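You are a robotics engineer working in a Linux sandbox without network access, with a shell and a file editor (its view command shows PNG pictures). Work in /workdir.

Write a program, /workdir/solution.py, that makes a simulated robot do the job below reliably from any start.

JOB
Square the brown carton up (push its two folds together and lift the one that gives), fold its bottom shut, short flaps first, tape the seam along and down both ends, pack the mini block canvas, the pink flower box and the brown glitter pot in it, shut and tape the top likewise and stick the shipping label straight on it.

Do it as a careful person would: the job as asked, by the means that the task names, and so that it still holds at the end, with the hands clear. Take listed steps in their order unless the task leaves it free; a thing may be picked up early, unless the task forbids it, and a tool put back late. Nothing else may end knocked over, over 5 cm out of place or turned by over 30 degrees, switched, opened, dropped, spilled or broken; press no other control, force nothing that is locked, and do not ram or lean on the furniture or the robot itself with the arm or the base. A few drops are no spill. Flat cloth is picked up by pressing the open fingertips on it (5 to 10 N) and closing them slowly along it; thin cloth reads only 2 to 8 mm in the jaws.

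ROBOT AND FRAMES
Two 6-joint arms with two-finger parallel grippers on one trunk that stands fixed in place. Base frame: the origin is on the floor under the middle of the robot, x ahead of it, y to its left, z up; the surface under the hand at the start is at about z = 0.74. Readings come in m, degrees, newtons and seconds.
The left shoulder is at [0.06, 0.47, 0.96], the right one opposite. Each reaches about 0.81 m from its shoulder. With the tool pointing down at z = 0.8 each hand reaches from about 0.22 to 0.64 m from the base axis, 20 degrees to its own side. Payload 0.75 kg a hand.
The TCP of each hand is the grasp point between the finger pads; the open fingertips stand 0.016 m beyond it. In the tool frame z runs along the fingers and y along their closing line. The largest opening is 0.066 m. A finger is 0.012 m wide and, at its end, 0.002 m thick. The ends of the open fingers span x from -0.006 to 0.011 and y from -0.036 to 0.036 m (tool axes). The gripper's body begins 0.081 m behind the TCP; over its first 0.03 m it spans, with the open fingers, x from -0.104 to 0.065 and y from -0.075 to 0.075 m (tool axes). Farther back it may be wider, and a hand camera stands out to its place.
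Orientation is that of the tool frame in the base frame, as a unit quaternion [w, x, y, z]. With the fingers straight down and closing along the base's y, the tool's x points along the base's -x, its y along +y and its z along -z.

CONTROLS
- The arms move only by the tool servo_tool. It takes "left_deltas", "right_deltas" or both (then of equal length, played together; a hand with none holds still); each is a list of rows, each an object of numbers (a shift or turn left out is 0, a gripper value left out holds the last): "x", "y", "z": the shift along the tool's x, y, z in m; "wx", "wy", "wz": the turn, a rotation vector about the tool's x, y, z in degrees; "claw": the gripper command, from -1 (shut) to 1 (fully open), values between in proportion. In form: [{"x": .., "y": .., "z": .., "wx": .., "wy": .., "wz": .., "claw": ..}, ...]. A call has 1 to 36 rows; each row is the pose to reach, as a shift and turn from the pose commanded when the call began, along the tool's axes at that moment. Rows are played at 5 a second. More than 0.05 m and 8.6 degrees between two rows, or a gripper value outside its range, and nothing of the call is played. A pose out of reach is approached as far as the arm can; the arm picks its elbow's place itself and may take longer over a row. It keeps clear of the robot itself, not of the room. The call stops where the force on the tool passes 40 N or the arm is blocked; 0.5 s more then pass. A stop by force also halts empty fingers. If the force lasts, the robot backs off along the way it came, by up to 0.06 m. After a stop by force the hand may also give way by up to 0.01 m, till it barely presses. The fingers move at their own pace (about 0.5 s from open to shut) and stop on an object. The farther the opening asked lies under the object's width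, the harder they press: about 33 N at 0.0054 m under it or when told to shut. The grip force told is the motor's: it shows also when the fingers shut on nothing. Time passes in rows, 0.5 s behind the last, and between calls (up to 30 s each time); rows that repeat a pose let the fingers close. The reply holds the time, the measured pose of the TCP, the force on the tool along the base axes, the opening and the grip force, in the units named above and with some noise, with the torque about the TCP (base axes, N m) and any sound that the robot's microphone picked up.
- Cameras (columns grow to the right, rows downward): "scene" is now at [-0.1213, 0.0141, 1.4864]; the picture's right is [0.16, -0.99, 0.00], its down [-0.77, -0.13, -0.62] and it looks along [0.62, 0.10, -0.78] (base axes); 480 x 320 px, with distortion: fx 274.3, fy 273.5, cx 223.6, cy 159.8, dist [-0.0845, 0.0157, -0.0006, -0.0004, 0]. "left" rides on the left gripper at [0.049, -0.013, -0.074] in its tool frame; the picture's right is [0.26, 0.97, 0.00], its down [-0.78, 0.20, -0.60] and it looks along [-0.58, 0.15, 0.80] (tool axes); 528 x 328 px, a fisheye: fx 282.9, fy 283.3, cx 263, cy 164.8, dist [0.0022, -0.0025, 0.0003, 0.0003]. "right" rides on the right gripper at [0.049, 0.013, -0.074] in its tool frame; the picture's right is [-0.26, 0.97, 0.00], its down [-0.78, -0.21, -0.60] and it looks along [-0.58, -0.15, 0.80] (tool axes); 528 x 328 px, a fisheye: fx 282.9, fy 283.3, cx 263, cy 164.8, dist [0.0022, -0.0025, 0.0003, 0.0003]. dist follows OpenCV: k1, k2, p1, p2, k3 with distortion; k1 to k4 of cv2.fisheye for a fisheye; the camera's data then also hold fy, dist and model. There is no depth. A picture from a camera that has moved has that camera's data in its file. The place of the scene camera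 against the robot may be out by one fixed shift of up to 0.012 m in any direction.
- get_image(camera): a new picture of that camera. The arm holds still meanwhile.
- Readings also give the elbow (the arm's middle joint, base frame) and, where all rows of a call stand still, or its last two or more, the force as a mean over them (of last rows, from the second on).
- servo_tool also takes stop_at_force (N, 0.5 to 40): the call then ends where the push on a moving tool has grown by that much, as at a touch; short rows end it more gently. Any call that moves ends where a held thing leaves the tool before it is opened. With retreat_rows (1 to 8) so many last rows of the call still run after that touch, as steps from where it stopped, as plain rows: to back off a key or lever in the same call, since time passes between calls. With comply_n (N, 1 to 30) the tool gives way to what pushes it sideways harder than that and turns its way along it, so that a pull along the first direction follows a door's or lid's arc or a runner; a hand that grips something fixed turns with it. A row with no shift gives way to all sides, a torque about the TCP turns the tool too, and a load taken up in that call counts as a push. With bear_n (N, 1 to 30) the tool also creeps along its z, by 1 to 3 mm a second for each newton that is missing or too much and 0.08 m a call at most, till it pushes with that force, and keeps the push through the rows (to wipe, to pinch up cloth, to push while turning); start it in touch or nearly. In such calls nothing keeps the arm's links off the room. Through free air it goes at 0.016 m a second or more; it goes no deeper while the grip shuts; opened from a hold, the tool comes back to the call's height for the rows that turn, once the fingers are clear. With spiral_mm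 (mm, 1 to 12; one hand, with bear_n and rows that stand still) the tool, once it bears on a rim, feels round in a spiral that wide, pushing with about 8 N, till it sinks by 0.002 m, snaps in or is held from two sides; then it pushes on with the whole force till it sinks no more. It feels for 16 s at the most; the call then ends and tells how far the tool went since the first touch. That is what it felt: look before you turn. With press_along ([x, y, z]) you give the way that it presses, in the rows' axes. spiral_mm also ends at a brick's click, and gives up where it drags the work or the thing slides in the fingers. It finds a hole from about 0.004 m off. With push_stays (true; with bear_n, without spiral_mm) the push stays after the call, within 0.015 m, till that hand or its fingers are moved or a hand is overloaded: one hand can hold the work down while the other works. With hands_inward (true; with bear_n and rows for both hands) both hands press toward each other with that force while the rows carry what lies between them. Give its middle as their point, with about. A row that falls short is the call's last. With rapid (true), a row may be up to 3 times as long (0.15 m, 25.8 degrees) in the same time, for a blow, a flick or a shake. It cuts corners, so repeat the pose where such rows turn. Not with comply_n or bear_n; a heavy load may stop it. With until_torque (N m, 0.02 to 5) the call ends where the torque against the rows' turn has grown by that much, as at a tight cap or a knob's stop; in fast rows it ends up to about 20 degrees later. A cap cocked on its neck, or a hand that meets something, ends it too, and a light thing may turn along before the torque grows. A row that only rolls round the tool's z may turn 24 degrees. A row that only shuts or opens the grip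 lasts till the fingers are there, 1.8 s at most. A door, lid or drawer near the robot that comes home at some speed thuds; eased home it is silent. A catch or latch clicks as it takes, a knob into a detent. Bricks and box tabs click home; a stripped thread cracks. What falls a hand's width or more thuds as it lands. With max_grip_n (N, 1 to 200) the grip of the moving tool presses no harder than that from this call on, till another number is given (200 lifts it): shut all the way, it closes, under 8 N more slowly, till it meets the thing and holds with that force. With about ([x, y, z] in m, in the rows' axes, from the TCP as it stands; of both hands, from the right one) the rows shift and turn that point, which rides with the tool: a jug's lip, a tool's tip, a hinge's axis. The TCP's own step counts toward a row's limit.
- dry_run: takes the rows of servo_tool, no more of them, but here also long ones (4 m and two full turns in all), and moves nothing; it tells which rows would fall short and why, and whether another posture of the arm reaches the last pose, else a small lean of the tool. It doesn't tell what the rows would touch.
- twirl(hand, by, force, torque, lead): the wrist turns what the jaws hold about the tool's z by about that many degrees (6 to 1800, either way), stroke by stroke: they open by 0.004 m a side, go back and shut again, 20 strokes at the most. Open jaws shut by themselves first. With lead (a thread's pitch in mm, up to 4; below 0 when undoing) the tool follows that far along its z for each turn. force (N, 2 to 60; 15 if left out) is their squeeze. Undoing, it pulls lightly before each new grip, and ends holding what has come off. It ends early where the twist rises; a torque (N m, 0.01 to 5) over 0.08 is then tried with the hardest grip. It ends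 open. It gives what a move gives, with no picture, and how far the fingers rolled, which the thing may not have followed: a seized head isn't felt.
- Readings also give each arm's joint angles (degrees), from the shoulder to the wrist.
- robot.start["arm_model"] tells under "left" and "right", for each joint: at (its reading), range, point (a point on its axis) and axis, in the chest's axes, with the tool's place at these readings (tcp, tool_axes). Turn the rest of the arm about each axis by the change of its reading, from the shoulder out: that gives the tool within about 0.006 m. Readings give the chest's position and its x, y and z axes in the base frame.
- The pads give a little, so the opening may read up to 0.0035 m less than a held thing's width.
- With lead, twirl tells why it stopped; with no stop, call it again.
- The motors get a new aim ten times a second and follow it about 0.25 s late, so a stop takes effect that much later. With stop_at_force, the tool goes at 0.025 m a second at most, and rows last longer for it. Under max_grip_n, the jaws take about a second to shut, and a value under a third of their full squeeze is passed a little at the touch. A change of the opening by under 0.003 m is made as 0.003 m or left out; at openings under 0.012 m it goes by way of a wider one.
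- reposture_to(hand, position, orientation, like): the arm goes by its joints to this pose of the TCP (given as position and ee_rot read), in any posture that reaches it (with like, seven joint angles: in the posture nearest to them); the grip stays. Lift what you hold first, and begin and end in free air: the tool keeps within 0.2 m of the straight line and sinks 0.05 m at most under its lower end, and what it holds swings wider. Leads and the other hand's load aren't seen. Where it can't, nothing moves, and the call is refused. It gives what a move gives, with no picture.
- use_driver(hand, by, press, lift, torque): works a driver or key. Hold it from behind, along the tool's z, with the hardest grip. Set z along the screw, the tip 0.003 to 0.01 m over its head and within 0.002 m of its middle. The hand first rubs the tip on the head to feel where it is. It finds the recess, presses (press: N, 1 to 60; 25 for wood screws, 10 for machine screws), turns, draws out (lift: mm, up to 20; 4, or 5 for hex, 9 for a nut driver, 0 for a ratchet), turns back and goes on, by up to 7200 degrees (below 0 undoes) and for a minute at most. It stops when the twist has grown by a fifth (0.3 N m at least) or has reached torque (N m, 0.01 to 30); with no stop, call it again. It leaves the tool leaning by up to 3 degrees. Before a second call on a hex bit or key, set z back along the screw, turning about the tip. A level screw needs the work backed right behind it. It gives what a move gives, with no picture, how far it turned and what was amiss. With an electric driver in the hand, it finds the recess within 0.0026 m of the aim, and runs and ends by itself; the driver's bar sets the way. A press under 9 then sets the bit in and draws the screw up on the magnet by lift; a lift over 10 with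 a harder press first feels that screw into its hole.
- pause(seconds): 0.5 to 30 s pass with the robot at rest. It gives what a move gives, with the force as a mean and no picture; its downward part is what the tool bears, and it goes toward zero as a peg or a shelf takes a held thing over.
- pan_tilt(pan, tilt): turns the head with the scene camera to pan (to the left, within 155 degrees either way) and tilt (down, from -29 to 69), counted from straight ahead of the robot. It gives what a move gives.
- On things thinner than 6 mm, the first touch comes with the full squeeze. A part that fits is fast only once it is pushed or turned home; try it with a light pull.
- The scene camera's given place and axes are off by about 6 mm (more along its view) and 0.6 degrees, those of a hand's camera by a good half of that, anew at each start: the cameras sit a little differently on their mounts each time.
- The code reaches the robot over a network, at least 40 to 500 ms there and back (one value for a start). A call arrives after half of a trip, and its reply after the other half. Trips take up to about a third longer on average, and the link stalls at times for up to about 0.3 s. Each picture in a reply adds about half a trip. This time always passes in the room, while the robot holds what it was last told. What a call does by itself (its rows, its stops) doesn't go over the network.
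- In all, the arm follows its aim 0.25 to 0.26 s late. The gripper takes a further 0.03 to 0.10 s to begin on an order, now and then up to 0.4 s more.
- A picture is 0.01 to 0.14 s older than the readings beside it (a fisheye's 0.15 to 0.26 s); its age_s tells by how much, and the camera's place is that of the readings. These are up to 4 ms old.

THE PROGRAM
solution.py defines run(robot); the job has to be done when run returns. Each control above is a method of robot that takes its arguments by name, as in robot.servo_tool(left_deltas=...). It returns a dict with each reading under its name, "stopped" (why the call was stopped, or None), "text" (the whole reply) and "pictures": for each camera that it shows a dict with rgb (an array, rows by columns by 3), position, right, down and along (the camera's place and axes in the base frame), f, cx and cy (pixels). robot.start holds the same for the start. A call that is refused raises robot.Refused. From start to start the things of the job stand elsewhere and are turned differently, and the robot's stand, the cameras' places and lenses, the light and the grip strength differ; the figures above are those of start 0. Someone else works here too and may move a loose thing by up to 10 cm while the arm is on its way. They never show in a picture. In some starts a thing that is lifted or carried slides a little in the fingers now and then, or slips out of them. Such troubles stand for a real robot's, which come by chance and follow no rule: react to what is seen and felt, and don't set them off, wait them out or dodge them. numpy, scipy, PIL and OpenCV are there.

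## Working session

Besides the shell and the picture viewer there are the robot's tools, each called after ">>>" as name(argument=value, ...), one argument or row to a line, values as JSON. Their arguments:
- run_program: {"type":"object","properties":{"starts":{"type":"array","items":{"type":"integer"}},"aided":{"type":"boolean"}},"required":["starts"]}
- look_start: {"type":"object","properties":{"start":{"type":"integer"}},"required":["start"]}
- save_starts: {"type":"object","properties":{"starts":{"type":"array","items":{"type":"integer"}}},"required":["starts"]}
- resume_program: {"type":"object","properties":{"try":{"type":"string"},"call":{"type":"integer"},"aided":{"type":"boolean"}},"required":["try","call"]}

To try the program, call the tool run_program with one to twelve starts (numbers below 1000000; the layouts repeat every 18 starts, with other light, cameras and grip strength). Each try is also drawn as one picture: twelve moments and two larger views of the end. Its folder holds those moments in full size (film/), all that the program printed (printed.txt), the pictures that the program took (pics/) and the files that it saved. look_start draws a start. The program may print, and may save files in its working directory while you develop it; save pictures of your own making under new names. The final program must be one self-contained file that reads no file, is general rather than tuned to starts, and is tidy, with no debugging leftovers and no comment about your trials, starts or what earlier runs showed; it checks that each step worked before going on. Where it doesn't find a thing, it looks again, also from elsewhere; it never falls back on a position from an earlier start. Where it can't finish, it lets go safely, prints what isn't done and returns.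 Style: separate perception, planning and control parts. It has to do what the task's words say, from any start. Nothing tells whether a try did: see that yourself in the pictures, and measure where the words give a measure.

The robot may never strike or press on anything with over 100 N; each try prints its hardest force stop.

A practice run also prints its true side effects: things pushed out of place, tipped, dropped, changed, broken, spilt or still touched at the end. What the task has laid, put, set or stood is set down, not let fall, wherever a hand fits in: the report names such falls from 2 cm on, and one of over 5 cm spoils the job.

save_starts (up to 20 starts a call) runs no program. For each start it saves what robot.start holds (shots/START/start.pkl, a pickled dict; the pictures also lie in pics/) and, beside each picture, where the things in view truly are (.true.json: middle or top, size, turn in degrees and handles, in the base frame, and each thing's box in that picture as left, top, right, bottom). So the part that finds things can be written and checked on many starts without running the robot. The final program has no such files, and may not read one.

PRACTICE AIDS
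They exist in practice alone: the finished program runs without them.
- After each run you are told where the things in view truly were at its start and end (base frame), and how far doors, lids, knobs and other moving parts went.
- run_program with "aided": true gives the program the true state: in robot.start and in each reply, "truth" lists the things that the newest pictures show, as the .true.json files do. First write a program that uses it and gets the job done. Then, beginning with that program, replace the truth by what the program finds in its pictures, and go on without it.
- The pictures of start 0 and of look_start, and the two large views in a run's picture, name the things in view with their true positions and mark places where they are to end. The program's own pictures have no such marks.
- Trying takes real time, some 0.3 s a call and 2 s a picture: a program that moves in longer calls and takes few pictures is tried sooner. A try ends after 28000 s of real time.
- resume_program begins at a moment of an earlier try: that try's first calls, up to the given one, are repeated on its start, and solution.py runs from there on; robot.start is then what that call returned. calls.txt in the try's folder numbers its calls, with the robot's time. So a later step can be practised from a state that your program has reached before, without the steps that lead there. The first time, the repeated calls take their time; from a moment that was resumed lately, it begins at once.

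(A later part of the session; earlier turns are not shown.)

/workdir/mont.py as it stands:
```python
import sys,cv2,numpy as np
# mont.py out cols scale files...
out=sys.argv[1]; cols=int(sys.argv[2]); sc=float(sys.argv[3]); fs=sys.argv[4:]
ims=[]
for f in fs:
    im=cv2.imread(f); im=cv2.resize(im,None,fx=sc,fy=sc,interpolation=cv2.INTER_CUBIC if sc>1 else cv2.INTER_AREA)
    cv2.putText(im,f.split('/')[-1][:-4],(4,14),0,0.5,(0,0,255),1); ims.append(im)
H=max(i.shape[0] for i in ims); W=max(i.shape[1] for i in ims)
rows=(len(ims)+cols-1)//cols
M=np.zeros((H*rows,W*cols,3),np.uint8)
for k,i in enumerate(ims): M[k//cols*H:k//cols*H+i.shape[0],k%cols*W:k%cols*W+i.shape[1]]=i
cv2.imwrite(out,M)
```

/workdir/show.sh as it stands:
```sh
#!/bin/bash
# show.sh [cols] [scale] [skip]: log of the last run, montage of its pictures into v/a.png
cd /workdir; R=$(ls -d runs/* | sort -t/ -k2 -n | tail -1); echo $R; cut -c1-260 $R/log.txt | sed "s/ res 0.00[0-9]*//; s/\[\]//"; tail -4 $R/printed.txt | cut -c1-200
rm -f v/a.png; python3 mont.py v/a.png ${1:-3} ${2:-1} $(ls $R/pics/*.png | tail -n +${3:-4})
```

```bash
cd /workdir && ./show.sh 4 1 1 | sed 's/ltf=.*rw=[0-9]*//; s/ u \[[^]]*\]//' | awk '!(/box/ && $0==p){print} /box/{p=$0}' | sed -n '/free/,$p' | cut -c1-200
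```

```text
[free] t=56.1 n=27 | l p[ 0.361 -0.044  0.889] e[-1.  0. -0.] r[0. 0. 0.] F[ 5.2 -8.5 -9. ] g0.0655 | r p[ 0.479 -0.326  0.891] e[-3.  1. -1.] r[-0.1  0.1  0. ] F[ 1.4 -0.1 -6.2] g0.066 
    box [ 0.391 -0.201  0.876] a [-0.367  0.93   0.002]  bBf=0 btf=0 bw=89 fBf=1 lBf=0  
[appr] t=64.8 n=30 | l p[ 0.335 -0.057  0.996] e[ 1. -1. -2.] r[ 0.1 -0.   0. ] F[ 1.3 -1.1 -5.9] g0.0655 | r p[ 0.446 -0.342  0.995] e[-2.  3. -3.] r[-0.3  0.3 -0.2] F[12.4 -0.4 -1.3] g0.066 
[125] t=71.5 n=31 | l p[ 0.359 -0.125  0.915] e[-2.  0. -8.] r[1.  0.8 0.2] F[-3.2  2.8  4.5] g0.0655 | r p[ 0.425 -0.276  0.944] e[ 4.  1. 21.] r[ 1.  -0.1 -4.5] F[ 4.7 -0.4 35.6] g0.066 
    box [ 0.394 -0.198  0.876] a [-0.387  0.922  0.001]  bBf=0 btf=1 bw=92 fBf=1 ftf=-0 lBf=138 ltf=-0 lw=88 rBf=97 
[rel] t=77.8 n=36 | l p[ 0.364 -0.137  0.979] e[-1. -2.  1.] r[-0.3 -0.2  0. ] F[  9.3 -19.7  -1.3] g0.0655 | r p[ 0.416 -0.266  0.978] e[-1.  1. -1.] r[-0.   0.2  0. ] F[ 1.3  1.1 -6. ] g0.066 
    box [ 0.386 -0.185  0.876] a [-0.381  0.924  0.002]  bBf=0 bw=92 fBf=1 ftf=-0 lBf=84  
[down] t=89.4 n=43 | r p[ 0.428 -0.263  0.914] e[-3.  3.  1.] r[-0.1 -0.2  0.2] F[1.6 1.  6.7] g0.066 
[shut] t=92.1 n=44 STOP=stopped in row 9 (right hand): the held thing left the tool; the commanded pose is now the | r p[ 0.434 -0.276  0.911] e[0. 0. 0.] r[0. 0. 0.] F[-2.2 -0.6  0.6] g0.0143 
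    box [ 0.381 -0.182  0.876] a [-0.421  0.907 -0.   ]  bBf=-0 btf=1 bw=92 fBf=1 ftf=0 lBf=80 ltf=-0 lw=88 rBf=169 rtf=0 
    box [ 0.384 -0.19   0.876] a [-0.414  0.91   0.001]  bBf=-0 btf=1 bw=92 fBf=1 ftf=0 lBf=80 ltf=-0 lw=88 rBf=98 
[down] t=104.8 n=50 | r p[ 0.355 -0.102  0.914] e[0. 1. 1.] r[0.2 0.2 0.3] F[1.3 2.  5.5] g0.066 
[shut] t=107.7 n=51 | r p[ 0.349 -0.088  0.912] e[ 2. -2. -0.] r[-0.4  0.3 -0.5] F[-3.1 -6.2  0.7] g0.0117 
    box [ 0.383 -0.189  0.876] a [-0.414  0.91   0.   ]  bBf=-0 btf=1 bw=92 fBf=1 ftf=0 lBf=165 ltf=-0 lw=88 rBf=98 
    box [ 0.379 -0.182  0.876] a [-0.401  0.916  0.001]  bBf=-0 btf=1 bw=92 fBf=1 ftf=0 lBf=98 ltf=-0 lw=88 rBf=98 
[appr] t=118.0 n=57 | l p[ 0.434 -0.017  1.02 ] e[ -1.  -2. -12.] r[0.6 0.5 0.1] F[-9.2  7.7  0.4] g0.0 | r p[ 0.243 -0.207  1.063] e[-1.  2.  1.] r[-0.   0.6 -0.2] F[2.  5.7 2.7] g0.066 
[ready] t=119.6 n=58 | l p[ 0.458 -0.104  0.992] e[ -5.  -3. -10.] r[ 0.6  0.7 -0.1] F[-11.2  12.7  -0.5] g0.0 | r p[ 0.257 -0.201  1.001] e[-1.  2. -1.] r[0.  0.3 0. ] F[-0.8  0.8  4.6] g0.066 
[45] t=123.1 n=59 | l p[ 0.416 -0.119  0.983] e[15. 10. -3.] r[0.1 0.1 1. ] F[14.8 -8.1  5.1] g0.0 | r p[ 0.317 -0.171  0.983] e[-5.  3. -6.] r[-1.   0.4  1.2] F[-10.3  -8.8   2.7] g0.066 
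    box [ 0.379 -0.179  0.876] a [-0.441  0.897  0.001]  bBf=40 btf=2 bw=91 fBf=48 ftf=0 lBf=96 ltf=-0 lw=89 rBf=98 
[90] t=126.5 n=61 | l p[ 0.378 -0.143  0.948] e[-5. -7.  1.] r[-0.7  0.  -0.5] F[ 4.  -3.1 14. ] g0.0 | r p[ 0.341 -0.164  0.951] e[-2.  2. -3.] r[-0.2  0.5  0.4] F[-1.4  3.2  7. ] g0.0658 
    box [ 0.387 -0.176  0.876] a [-0.442  0.897  0.001]  bBf=91 btf=8 bw=90 fBf=89 ftf=-2 lBf=102 ltf=-0 lw=90 
[rel] t=130.3 n=63 | l p[ 0.41  -0.125  0.99 ] e[-2. -2. -5.] r[0.2 0.3 0.1] F[-4.4  5.6 -4.3] g0.0 | r p[ 0.309 -0.181  0.995] e[ 1.  0. -2.] r[-0.1  0.3 -0.1] F[ 4.9  7.6 -1.3] g0.066 
    box [ 0.379 -0.179  0.876] a [-0.436  0.9    0.001]  bBf=49 btf=2 bw=91 fBf=45 ftf=1 lBf=96 ltf=-0 lw=89 rBf=98 
[pressed] t=138.7 n=69 | l p[ 0.339 -0.109  0.951] e[-5. -2.  2.] r[-0.3  0.2 -0.1] F[ 2.6 -3.5 29.1] g0.066 
    box [ 0.379 -0.179  0.876] a [-0.434  0.901 -0.001]  bBf=91 btf=2 bw=91 fBf=91 ftf=1 lBf=96 ltf=-0 lw=89 
[lift] t=151.5 n=76 | r p[ 0.421 -0.535  0.86 ] e[-1. -0. -0.] r[-0.2  0.2 -0.2] F[  2.1   0.1 -10.6] g0.0216 
   in hand [-2.  0. -1.]
    box [ 0.379 -0.179  0.876] a [-0.436  0.9   -0.   ]  bBf=91 btf=2 bw=91 fBf=91 ftf=1 lBf=96  
   gun lean 36.1 tcp [-47. -17.  -9.]
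[front] t=160.8 n=82 | r p[ 0.448 -0.297  1.077] e[1. 2. 3.] r[ 0.9 -0.4  0.1] F[-1.2 -0.8 -1. ] g0.0216 
   gun lean 35.4 tcp [-48. -18.  -9.]
      roller [-147.   -2.  -48.] 76.7 cmd [-0.15 -0.05 76.  ]
[touch] t=163.6 n=84 | r p[ 0.436 -0.274  1.076] e[-0.  2.  1.] r[ 1.2  0.1 -0.2] F[-3.9 -7.2 -6.2] g0.0216 
      roller [-120.   -2.  -49.] 77.1 cmd [-0.126 -0.05  76.     4.   ]
[touch] t=164.9 n=85 | r p[ 0.436 -0.272  1.077] e[0. 4. 2.] r[ 1.6 -0.2  0.2] F[ 1.7 -5.  -1.8] g0.0217 
      roller [-117.   -5.  -49.] 77.3 cmd [-0.126 -0.05  76.     5.   ]
[touch] t=166.2 n=86 | r p[ 0.435 -0.27   1.077] e[-1.  6.  2.] r[ 2.2  0.1 -0.1] F[-1.4 -5.9 -3.3] g0.0219 heard: rip
      roller [-113.   -5.  -49.] 78.0 cmd [-0.126 -0.05  76.     6.   ]
[up] t=174.4 n=88 | r p[ 0.39  -0.182  1.134] e[-1.  3.  0.] r[-0.2  0.2  0.4] F[-1.6 -7.8  0.5] g0.0216 heard: rip, rip, rip, rip
      roller [-47.  -0.  12.] 67.9 cmd [-0.05   0.012 68.     2.    -7.   ]
    box [ 0.378 -0.179  0.876] a [-0.438  0.899  0.002]  bBf=91 bw=91 fBf=91 ftf=1 lBf=100  
[along] t=188.2 n=94 | r p[ 0.306 -0.008  1.112] e[-1.  5. -1.] r[0.9 0.1 0.3] F[ -1.  -12.   -1.1] g0.0216 heard: rip, rip, rip, rip
   gun lean 34.6 tcp [-49. -18.  -8.]
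      roller [91. -0.  9.] 50.9 cmd [ 0.085  0.012 50.     2.    -6.   ]
    box [ 0.378 -0.179  0.876] a [-0.432  0.902  0.   ]  bBf=91 btf=1 bw=91 fBf=91 ftf=1 lBf=99 ltf=-0 lw=89 
[held] t=191.4 n=97 | l p[ 0.405 -0.088  0.95 ] e[-2. -3.  2.] r[-1.2  0.4  0.3] F[-1.3  1.3 21.9] g0.0 | r p[ 0.306 -0.008  1.111] e[-2.  5. -1.] r[0.9 0.1 0.3] F[ -0.3 -11.8  -2.2] g0.0216 
[along] t=194.2 n=99 | r p[0.283 0.029 1.097] e[-8.  7. -7.] r[ 3.6  1.2 -0.3] F[ -0.9 -16.4  -8.4] g0.0216 heard: rip
      roller [128.   3.  -2.] 48.7 cmd [ 0.108  0.012 45.     2.    -5.   ]
[edge] t=198.9 n=101 | r p[0.264 0.08  1.054] e[1. 0. 4.] r[ 0.9  0.1 -0.5] F[ -0.6 -22.3  -6.8] g0.0216 
      roller [137.  -0.  -6.] 30.8 cmd [ 0.135 -0.008 30.   ]
[wall] t=200.7 n=103 | r p[0.267 0.071 1.048] e[ 1. -3.  3.] r[-0.2  0.2 -0.7] F[-0.7 29.9 -3.5] g0.0217 
      roller [122.   3.  -5.] 28.0 cmd [ 0.126 -0.008 28.    -3.     0.   ]
[wall] t=202.0 n=104 | r p[0.267 0.071 1.048] e[ 1. -4.  4.] r[-0.2  0.  -0.8] F[ 0.5 25.2 -5.1] g0.0217 
      roller [121.   3.  -4.] 27.9 cmd [ 0.126 -0.008 28.    -4.     0.   ]
[wall] t=203.3 n=105 | r p[0.267 0.069 1.051] e[ 2. -6.  6.] r[-0.  -0.1 -1.5] F[-1.7 -0.1 -8.6] g0.0219 
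      roller [120.   5.  -2.] 27.9 cmd [ 0.126 -0.008 28.    -5.     0.   ]
[wall] t=204.6 n=106 | r p[0.27  0.068 1.05 ] e[ 4. -6.  5.] r[-0.2 -0.1 -1.8] F[-1.6 17.2 -5.4] g0.0222 heard: rip
      roller [118.   3.  -2.] 27.8 cmd [ 0.126 -0.008 28.    -6.     0.   ]
    box [ 0.378 -0.179  0.876] a [-0.432  0.902  0.   ]  bBf=91 btf=1 bw=91 fBf=91 ftf=1 lBf=98 ltf=-0 lw=89 
[down] t=206.4 n=108 | r p[0.27  0.068 1.043] e[ 5. -7.  8.] r[-0.4 -0.2 -1.7] F[-2.5  5.6  0.3] g0.0223 heard: rip
      roller [117.   3.  -9.] 27.6 cmd [ 0.126 -0.018 28.    -6.    -1.   ]
[down] t=208.1 n=110 | r p[0.271 0.069 1.025] e[ 5. -5.  0.] r[-1.2 -0.3 -1.7] F[-2.   1.3 -0.4] g0.0225 heard: rip
      roller [116.   3. -25.] 26.8 cmd [ 0.126 -0.028 28.    -6.    -1.   ]
[down] t=209.9 n=112 | r p[0.27  0.068 1.017] e[ 5. -6.  2.] r[-1.3 -0.2 -1.6] F[-1.6  2.5 -0.5] g0.0226 
      roller [115.   3. -33.] 26.7 cmd [ 0.126 -0.038 28.    -6.    -1.   ]
    box [ 0.378 -0.179  0.876] a [-0.433  0.901  0.001]  bBf=91 btf=1 bw=91 fBf=91 ftf=1 lBf=98 ltf=-0 lw=89 
[down] t=211.6 n=114 | r p[0.27  0.069 1.005] e[ 5. -6.  0.] r[-1.5 -0.3 -1.7] F[-2.7  3.7 -0.1] g0.0226 
      roller [115.   3. -44.] 26.5 cmd [ 0.126 -0.048 28.    -6.    -1.   ]
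    box [ 0.378 -0.179  0.876] a [-0.434  0.901  0.001]  bBf=91 btf=1 bw=91 fBf=91 ftf=1 lBf=98 ltf=-0 lw=89 
[down] t=213.4 n=116 | r p[0.271 0.068 0.998] e[ 5. -6.  0.] r[-1.3 -0.3 -1.8] F[-2.4  4.5  0.5] g0.0226 
      roller [116.   3. -51.] 26.7 cmd [ 0.126 -0.055 28.    -6.    -1.   ]
[tilt] t=215.6 n=118 | r p[0.28  0.054 1.014] e[ 9. -8.  1.] r[-2.5 -0.4 -2.1] F[-0.5 25.5 -6.8] g0.0229 
      roller [109.   3. -48.] 31.6 cmd [ 0.126 -0.055 34.    -6.   ]
[tilt] t=217.4 n=119 | r p[0.287 0.04  1.028] e[10. -9.  1.] r[-2.7 -0.4 -1.6] F[ 0.2 24.  -6.1] g0.0229 
      roller [107.   1. -48.] 37.4 cmd [ 0.126 -0.055 40.    -6.   ]
[tilt] t=219.3 n=120 | r p[0.292 0.026 1.042] e[ 8. -9.  3.] r[-3.3 -0.4 -1.5] F[-0.2 22.2 -5.2] g0.0229 heard: snap
      roller [106.   2. -46.] 42.9 cmd [ 0.126 -0.055 46.    -6.   ]
[out] t=223.5 n=121 | r p[0.3   0.011 1.166] e[3. 3. 2.] r[ 0.2  0.1 -0.1] F[ 1.1  6.5 -7.1] g0.0228 
   gun lean 35.3 tcp [-54. -10.  -9.]
      roller [179.  -5.  35.] 70.2 cmd [ 0.17  0.04 70.  ]
    box [ 0.378 -0.179  0.876] a [-0.435  0.9    0.   ]  bBf=91 btf=1 bw=91 fBf=91 ftf=1 lBf=97 ltf=-0 lw=89 
            ~~~~~~~~~~^^^^^^^^^^^^^^^^^^^^^^^^^^^^^^^^^^^^^^^^
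  File "solution.py", line 326, in solve
    raise Unreachable(f"the {hand} hand does not reach {np.round(pose[0], 3)} (joints {np.round(q)})")
<run_path>.Unreachable: the left hand does not reach [ 0.295 -0.002  0.937] (joints [  62.   16.  122.  174.   28. -176.])
```

```bash
cd /workdir && ls && wc -l src/*.py exp/dbg.py exp/gun.py exp/box.py exp/e29.py
```

```text
__pycache__
an1.py
an2.py
an3.py
an4.py
an5.py
an6.py
build.sh
exp
fe.py
fitc.py
fitj.py
lay.py
mont.py
pics
r3.py
r4.py
r5.py
r6.py
reach.py
reach2.py
runs
shots
show.sh
sim.py
solution.py
src
start0
t.sh
tools.py
v
  200 src/base.py
  205 src/bot.py
   81 exp/dbg.py
   47 exp/gun.py
  113 exp/box.py
   51 exp/e29.py
  697 total
```

```bash
cd /workdir && cat src/base.py src/bot.py
```

```text
import copy
import math
from collections import namedtuple
import numpy as np
import cv2
from scipy.spatial.transform import Rotation as Rot
from scipy.optimize import least_squares

HANDS = ("left", "right")
SIDE = {"left": 1.0, "right": -1.0}
X, Y, Z = np.eye(3)
ZERO = np.zeros(3)
Pose = namedtuple("Pose", "p R claw push", defaults=(None, ZERO))


def vec(*a):
    return np.array(a, float)


def unit(v):
    v = np.asarray(v, float)
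    return v / (np.linalg.norm(v) + 1e-12)


def rot(axis, deg):
    return cv2.Rodrigues(unit(axis) * math.radians(deg))[0]


def rotvec(R):
    return Rot.from_matrix(R).as_rotvec()


def from_rotvec(w):
    return cv2.Rodrigues(np.asarray(w, float))[0]


def wrap(deg, period=360.0):
    return (deg + period / 2) % period - period / 2


def heading(deg):
    return vec(math.cos(math.radians(deg)), math.sin(math.radians(deg)), 0)


def frame(z, y):
    """Tool axes with the fingers along z, closing as nearly along y as they can."""
    z = unit(z)
    y = unit(np.asarray(y, float) - z * np.dot(y, z))
    return np.column_stack([np.cross(y, z), y, z])


def tool(yaw, lean=0.0, roll=0.0):
    """Fingers leaning from straight down towards the heading yaw, rolled about themselves."""
    return rot(Z, yaw) @ rot(Y, -lean) @ np.diag([-1.0, 1.0, -1.0]) @ rot(Z, roll)


def pieces(a, b, step, turn):
    """Into how many steps the way between two poses has to be split."""
    angle = math.degrees(np.linalg.norm(rotvec(a[1].T @ b[1])))
    return max(1, math.ceil(max(np.linalg.norm(b[0] - a[0]) / step, angle / turn) - 0.01))


def between(a, b, t):
    return a[0] + (b[0] - a[0]) * t, a[1] @ from_rotvec(rotvec(a[1].T @ b[1]) * t)


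def shifted(pose, by):
    return pose._replace(p=pose.p + by, push=ZERO)


def claw_for(gap):
    return gap / 0.033 - 1


def bearing(v):
    return math.degrees(math.atan2(v[1], v[0]))


class Kin:
    """Kinematics of one arm; joints are waist, shoulder, elbow, forearm roll, wrist bend, wrist roll."""
    UPPER, FORE, HAND = vec(0.05955, 0, 0.3), 0.3, 0.1998
    LOW = vec(-175, -104, 2, -175, -105, -175)
    HIGH = vec(175, 70, 178, 175, 126, 175)
    TOOL = np.array([[0, 0, 1.0], [0, 1, 0], [-1, 0, 0]])

    def __init__(self, hand):
        self.s = SIDE[hand]
        self.shoulder = vec(0.06, 0.47 * self.s, 0.96)

    def chain(self, q):
        s = self.s
        R0 = rot(Z, -s * q[0])
        R1 = R0 @ rot(Y, q[1])
        elbow = self.shoulder + R1 @ self.UPPER
        R2 = R1 @ rot(Y, q[2] - 90)
        wrist = elbow + R2[:, 0] * self.FORE
        R3 = R2 @ rot(X, -s * q[3])
        R4 = R3 @ rot(Y, q[4])
        R5 = R4 @ rot(X, -s * q[5])
        axes = [-s * Z, R0[:, 1], R0[:, 1], -s * R2[:, 0], R3[:, 1], -s * R4[:, 0]]
        points = [self.shoulder, self.shoulder, elbow, wrist, wrist, wrist]
        return wrist + R5[:, 0] * self.HAND, R5 @ self.TOOL, np.array(points), np.array(axes)

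    def fk(self, q):
        return self.chain(q)[:2]

    def jacobian(self, q):
        p, _, points, axes = self.chain(q)
        return np.vstack([np.cross(axes, p - points).T, axes.T])

    def ik(self, p, R, near=None):
        """Joint angles for a pose, and by how many degrees they stay inside their ranges."""
        s = self.s
        w = p - R[:, 2] * self.HAND - self.shoulder
        r, d, a = math.hypot(w[0], w[1]), np.linalg.norm(w), np.linalg.norm(self.UPPER)
        off = math.degrees(math.atan2(self.UPPER[0], self.UPPER[2]))
        c1 = (a * a + d * d - self.FORE ** 2) / (2 * a * d)
        c2 = (d * d - a * a - self.FORE ** 2) / (2 * a * self.FORE)
        q0 = -s * math.degrees(math.atan2(w[1], w[0]))
        q1 = math.degrees(math.atan2(r, w[2]) - math.acos(np.clip(c1, -1, 1))) - off
        q2 = math.degrees(math.acos(np.clip(c2, -1, 1))) + off
        M = (rot(Z, -s * q0) @ rot(Y, q1 + q2 - 90)).T @ R @ self.TOOL.T
        b = math.degrees(math.acos(np.clip(M[0, 0], -1, 1)))
        a3 = math.degrees(math.atan2(M[1, 0], -M[2, 0]))
        a5 = math.degrees(math.atan2(M[0, 1], M[0, 2]))
        options = [vec(q0, q1, q2, wrap(-s * a3 + k), b * (1 - k / 90), wrap(-s * a5 + k)) for k in (0, 180)]
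        if near is None:
            q = min(options, key=lambda o: abs(o[3]))
        else:
            for o in options:
                o[[3, 5]] = near[[3, 5]] + wrap(o[[3, 5]] - near[[3, 5]])
            q = min(options, key=lambda o: np.abs(o - near).sum())
        return q, self.margin(q) - 500 * max(0.0, c2 - 1)

    def margin(self, q):
        return min((q - self.LOW).min(), (self.HIGH - q).min(), q[2] - 20)

    def weight(self, q):
        """The torque of the arm's own weight on each joint."""
        p, _, points, axes = self.chain(q)
        links = [(0.8, (points[1] + points[2]) / 2, 2), (0.7, (points[2] + points[3]) / 2, 4), (0.9, (points[3] + p) / 2, 5)]
        return sum((np.cross(c - points, -9.81 * m * Z) * axes).sum(1) * (np.arange(6) < n) for m, c, n in links)


class View:
    """One picture with its lens and place."""

    def __init__(self, pic):
        self.rgb = np.asarray(pic["rgb"])
        self.p = np.array(pic["position"], float)
        u, _, vt = np.linalg.svd(np.column_stack([pic["right"], pic["down"], pic["along"]]))
        self.R = u @ vt
        self.f = vec(pic["f"], pic.get("fy", pic["f"]))
        self.c = vec(pic["cx"], pic["cy"])
        self.dist = np.array(pic.get("dist", np.zeros(5)), float)
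        self.fisheye = pic.get("model") == "fisheye"

    def placed(self, p, R):
        view = copy.copy(self)
        view.p, view.R = p, R
        return view

    def moved(self, x):
        """The same picture with the camera shifted by x[:3] and turned by x[3:] (base axes)."""
        return self.placed(self.p + x[:3], from_rotvec(x[3:]) @ self.R)

    def on_hand(self, kin, q, offset, mount):
        """The same picture from a hand whose joints and camera mount are off by so much."""
        (p0, R0), (p, R) = kin.fk(q), kin.fk(q + offset)
        return self.placed(p + R @ (R0.T @ (self.p - p0) + mount[:3]), R @ from_rotvec(mount[3:]) @ R0.T @ self.R)

    def project(self, P):
        P = np.asarray(P, float)
        c = (P.reshape(-1, 3) - self.p) @ self.R
        k = self.dist
        if self.fisheye:
            r = np.hypot(c[:, 0], c[:, 1]) + 1e-12
            t = np.arctan2(r, c[:, 2])
            t2 = t * t
            xy = c[:, :2] * (t * (1 + t2 * (k[0] + t2 * (k[1] + t2 * (k[2] + t2 * k[3])))) / r)[:, None]
        else:
            x, y = (c[:, :2] / np.maximum(c[:, 2:], 1e-3)).T
            r2 = np.minimum(x * x + y * y, 2.5)
            g = 1 + r2 * (k[0] + r2 * (k[1] + r2 * k[4]))
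            xy = np.column_stack([x * g + 2 * k[2] * x * y + k[3] * (r2 + 2 * x * x),
                                  y * g + k[2] * (r2 + 2 * y * y) + 2 * k[3] * x * y])
        return (xy * self.f + self.c).reshape(P.shape[:-1] + (2,))

    def rays(self, uv):
        uv = np.asarray(uv, float)
        K = np.array([[self.f[0], 0, self.c[0]], [0, self.f[1], self.c[1]], [0, 0, 1]])
        pts = uv.reshape(-1, 1, 2)
        undo = cv2.fisheye.undistortPoints if self.fisheye else cv2.undistortPoints
        xy = undo(pts, K, self.dist).reshape(-1, 2)
        d = np.column_stack([xy, np.ones(len(xy))]) @ self.R.T
        return (d / np.linalg.norm(d, axis=1, keepdims=True)).reshape(uv.shape[:-1] + (3,))

    def on_plane(self, uv, level, normal=Z):
        d = self.rays(uv)
        return self.p + d * ((level - self.p @ normal) / (d @ normal))[..., None]
class Unreachable(Exception):
    pass


class Bot:
    """Moves the hands through true poses in the base frame, making up for the give, sag and friction of the joints."""
    GIVE = vec(0.8, 0.29, 0.3, 1.0, 1.3, 5.4)
    SAG = vec(0, 0.156, 0.12, 0.6, 0.45, 0)
    FRICTION = vec(0.17, 0.08, 0.33, 0.15, 0.17, 0.12)
    LOADED_FRICTION = vec(0, 0.1, 0, 0, 0, 0)

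    def __init__(self, robot):
        self.robot = robot
        self.now = dict(robot.start)
        self.kin = {h: Kin(h) for h in HANDS}
        self.offset = {h: np.zeros(6) for h in HANDS}
        self.mount = {h: np.zeros(6) for h in HANDS}
        self.head = np.zeros(6)
        self.heard = ""
        self.command, self.goal, self.slide, self.push, self.burden = {}, {}, {}, {}, {}
        for h in HANDS:
            self.carry(h)
            self.resync(h)

    def carry(self, hand, weight=0.0, centre=ZERO, contact=ZERO):
        """Tells what the hand holds: its weight, its centre and the point that pushes (tool axes)."""
        self.burden[hand] = weight, centre, contact

    def told(self, hand):
        w, x, y, z = self.now[hand + "_ee_rot"]
        return np.array(self.now[hand + "_position"], float), Rot.from_quat([x, y, z, w]).as_matrix()

    def joints(self, hand):
        near = np.array(self.now[hand + "_joint angles"], float)[[0, 1, 3, 4, 5, 6]]
        q = self.kin[hand].ik(*self.told(hand), near)[0]
        return q if np.abs(q - near).max() < 0.5 else near

    def read(self, hand):
        return Pose(*self.kin[hand].fk(self.joints(hand) + self.offset[hand]))

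    def aimed_joints(self, hand):
        return self.goal[hand] + self.offset[hand]

    def aim(self, hand):
        return Pose(*self.kin[hand].fk(self.aimed_joints(hand)), None, self.push[hand])

    def force(self, hand):
        return np.array(self.now[hand + "_ft_force"], float)

    def gap(self, hand):
        return self.now[hand + "_finger_gap"]

    def resync(self, hand):
        """Works out the commanded joint angles from the readings and the load on the motors."""
        q = self.joints(hand)
        _, _, points, axes = self.kin[hand].chain(q)
        load = np.r_[np.cross(axes, points[3] - points)[:3] @ self.force(hand), axes[3:] @ self.now[hand + "_ft_torque"]]
        self.command[hand] = q - self.GIVE * load - self.SAG * self.kin[hand].weight(q)
        self.goal[hand], self.slide[hand], self.push[hand] = q, np.zeros(6), ZERO

    def commands(self, hand, track):
        """For each row: the joint command, its goal, the way the joints slide and the push."""
        last, slide, out = self.goal[hand], self.slide[hand], []
        held, centre, contact = self.burden[hand]
        for q, _, push in track:
            q = q - self.offset[hand]
            p, R, points, axes = self.kin[hand].chain(q)
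            effort = np.cross(axes, p + R @ contact - points) @ push + np.cross(axes, p + R @ centre - points) @ Z * held
            weight = self.kin[hand].weight(q)
            slide, last = np.clip(slide + (q - last) / 0.2, -1, 1), q
            friction = slide * (self.FRICTION + self.LOADED_FRICTION * abs(weight))
            out.append((q - self.SAG * weight + self.GIVE * effort + friction, q, slide, push))
        return out

    def call(self, name, **arguments):
        reply = getattr(self.robot, name)(**arguments)
        self.heard += "".join(line for line in reply["text"].splitlines() if line.startswith("heard"))
        self.now.update(reply)

    def look(self, camera):
        self.call("get_image", camera=camera)
        view = View(self.now["pictures"][camera])
        if camera == "scene":
            return view.moved(self.head)
        return view.on_hand(self.kin[camera], self.joints(camera), self.offset[camera], self.mount[camera])

    def play(self, tracks, **options):
        """tracks: hand -> (true joint angles, claw, push) for each row. Returns why it stopped, or None."""
        commands = {h: self.commands(h, t) for h, t in tracks.items()}
        poses = {h: [self.kin[h].fk(c[0]) for c in commands[h]] for h in tracks}
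        n, i = len(next(iter(tracks.values()))), 0
        while i < n:
            origin = {h: self.kin[h].fk(self.command[h]) for h in tracks}
            rows, j = {h: [] for h in tracks}, i
            while j < n and len(rows[next(iter(tracks))]) < 32:
                if j > i and any(np.linalg.norm(rotvec(origin[h][1].T @ poses[h][j][1])) > 2.0 for h in tracks):
                    break
                legs = {h: (poses[h][j - 1] if j > i else origin[h], poses[h][j]) for h in tracks}
                parts = max(pieces(a, b, 0.049, 8.4) for a, b in legs.values())
                for h, (a, b) in legs.items():
                    rows[h] += [self.row(origin[h], between(a, b, (k + 1) / parts), tracks[h][j][1]) for k in range(parts)]
                j += 1
            self.call("servo_tool", **{h + "_deltas": r for h, r in rows.items()}, **options)
            if "out of reach" in self.now["text"]:
                self.now["stopped"] = self.now["stopped"] or "a row fell short"
            if self.now["stopped"]:
                for h in HANDS if "other arm" in self.now["stopped"] else tracks:
                    self.resync(h)
                return self.now["stopped"]
            for h in tracks:
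                self.command[h], self.goal[h], self.slide[h], self.push[h] = commands[h][j - 1]
            i = j
        return None

    @staticmethod
    def row(origin, pose, claw):
        values = np.r_[origin[1].T @ (pose[0] - origin[0]), np.degrees(rotvec(origin[1].T @ pose[1]))]
        row = dict(zip(("x", "y", "z", "wx", "wy", "wz"), map(float, values)))
        return row if claw is None else dict(row, claw=float(claw))

    def solve(self, hand, pose, near):
        q, margin = self.kin[hand].ik(pose[0], pose[1], near)
        if self.kin[hand].margin(q - self.offset[hand]) < 1.0 or margin < -8:
            raise Unreachable(f"the {hand} hand does not reach {np.round(pose[0], 3)} (joints {np.round(q)})")
        return q

    def move(self, step=0.027, turn=6.0, hold=0, options=None, **ways):
        """ways: hand -> pose or list of poses, joined by straight lines; both hands pass their n-th poses together."""
        ways = {h: [self.aim(h)] + (w if isinstance(w, list) else [w]) for h, w in ways.items()}
        tracks = {h: [] for h in ways}
        last = {h: self.aimed_joints(h) for h in ways}
        for k in range(1, len(next(iter(ways.values())))):
            n = max(max(pieces(w[k - 1], w[k], step, turn), math.ceil(np.linalg.norm(w[k].push - w[k - 1].push) / 3))
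                    for w in ways.values())
            t, dt = 0.0, 1 / n
            while t < 1 - 1e-6:
                u = min(t + dt, 1.0)
                q = {h: self.solve(h, between(w[k - 1], w[k], u), last[h]) for h, w in ways.items()}
                if max(np.abs(q[h] - last[h]).max() for h in ways) > 10 and dt > 0.1 / n:
                    dt /= 2
                    continue
                for h, w in ways.items():
                    tracks[h].append((q[h], w[k].claw, w[k - 1].push * (1 - u) + w[k].push * u))
                last, t, dt = q, u, min(2 * dt, 1 / n)
        for track in tracks.values():
            track += [track[-1]] * hold
        return self.play(tracks, **(options or {}))

    def grip(self, hand, claw, rows=3, **options):
        return self.play({hand: [(self.aimed_joints(hand), claw, self.push[hand])] * rows}, **options)

    def posture(self, hand, poses):
        """Joint angles at the first pose from which all the poses can be passed best, and their margin."""
        kin, best = self.kin[hand], []
        first = kin.ik(*poses[0][:2])[0]
        for q in (first, vec(*first[:3], wrap(first[3] + 180), -first[4], wrap(first[5] + 180))):
            track, worst = [q], 1e3
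            for a, b in zip(poses[:1] + poses, poses):
                n = pieces(a, b, 0.02, 5)
                for t in np.arange(1, n + 1) / n:
                    q, margin = kin.ik(*between(a, b, t), track[-1])
                    margin = min(margin, kin.margin(q - self.offset[hand]))
                    worst = min(worst, margin, 45 - np.abs(q - track[-1]).max())
                    track.append(q)
            best.append((min(worst, 15) - 0.01 * np.abs(track[1] - self.aimed_joints(hand)).max(), worst, track[1]))
        _, margin, q = max(best, key=lambda o: o[0])
        return q, margin

    @staticmethod
    def joint_line(start, end):
        """A line between two postures on which the forearm rolls only while the wrist is bent."""
        t = np.linspace(0, 1, 41)[:, None]
        line = start + (end - start) * t
        if np.abs(line[:, 4]).max() < 20 and abs(end[3] - start[3]) > 10:
            line[:, 4] += np.copysign(25, line[20, 4]) * np.sin(np.pi * t[:, 0])
        rolled = np.cumsum(np.clip(np.abs(line[:, 4]) - 6, 0.01, 20) * (t[:, 0] > 0))
        lag = (rolled / rolled[-1] - t[:, 0]) * (end[3] - start[3])
        line[:, 3] += lag
        line[:, 5] = np.clip(line[:, 5] - lag, -172, 172)
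        line[[0, -1]] = start, end
        return line

    def travel(self, **goals):
        """Goes by the joints, through free air; goals: hand -> (joint angles, claw)."""
        lines = {h: self.joint_line(self.aimed_joints(h), q) for h, (q, _) in goals.items()}
        cost = np.full(40, 0.01)
        for h, line in lines.items():
            poses = [self.kin[h].fk(q) for q in line]
            for k, (a, b) in enumerate(zip(poses, poses[1:])):
                cost[k] = max(cost[k], np.linalg.norm(b[0] - a[0]) / 0.04, np.abs(line[k + 1] - line[k]).max() / 8,
                              np.degrees(np.linalg.norm(rotvec(a[1].T @ b[1]))) / 7.5)
        spent = np.r_[0, np.cumsum(cost)]
        marks = np.linspace(0, spent[-1], math.ceil(spent[-1]) + 1)[1:]
        return self.play({h: [(vec(*(np.interp(m, spent, j) for j in line.T)), goals[h][1], ZERO) for m in marks]
                          for h, line in lines.items()})

    def approach(self, **ways):
        """Travels to the first poses of these ways, in postures that suit the whole of them."""
        goals = {}
        for h, poses in ways.items():
            q, margin = self.posture(h, poses)
            if margin < 3:
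                raise Unreachable(f"the {h} hand cannot go its way from {np.round(poses[0][0], 3)} ({margin:.0f})")
            goals[h] = q, poses[0].claw
        return self.travel(**goals)
```

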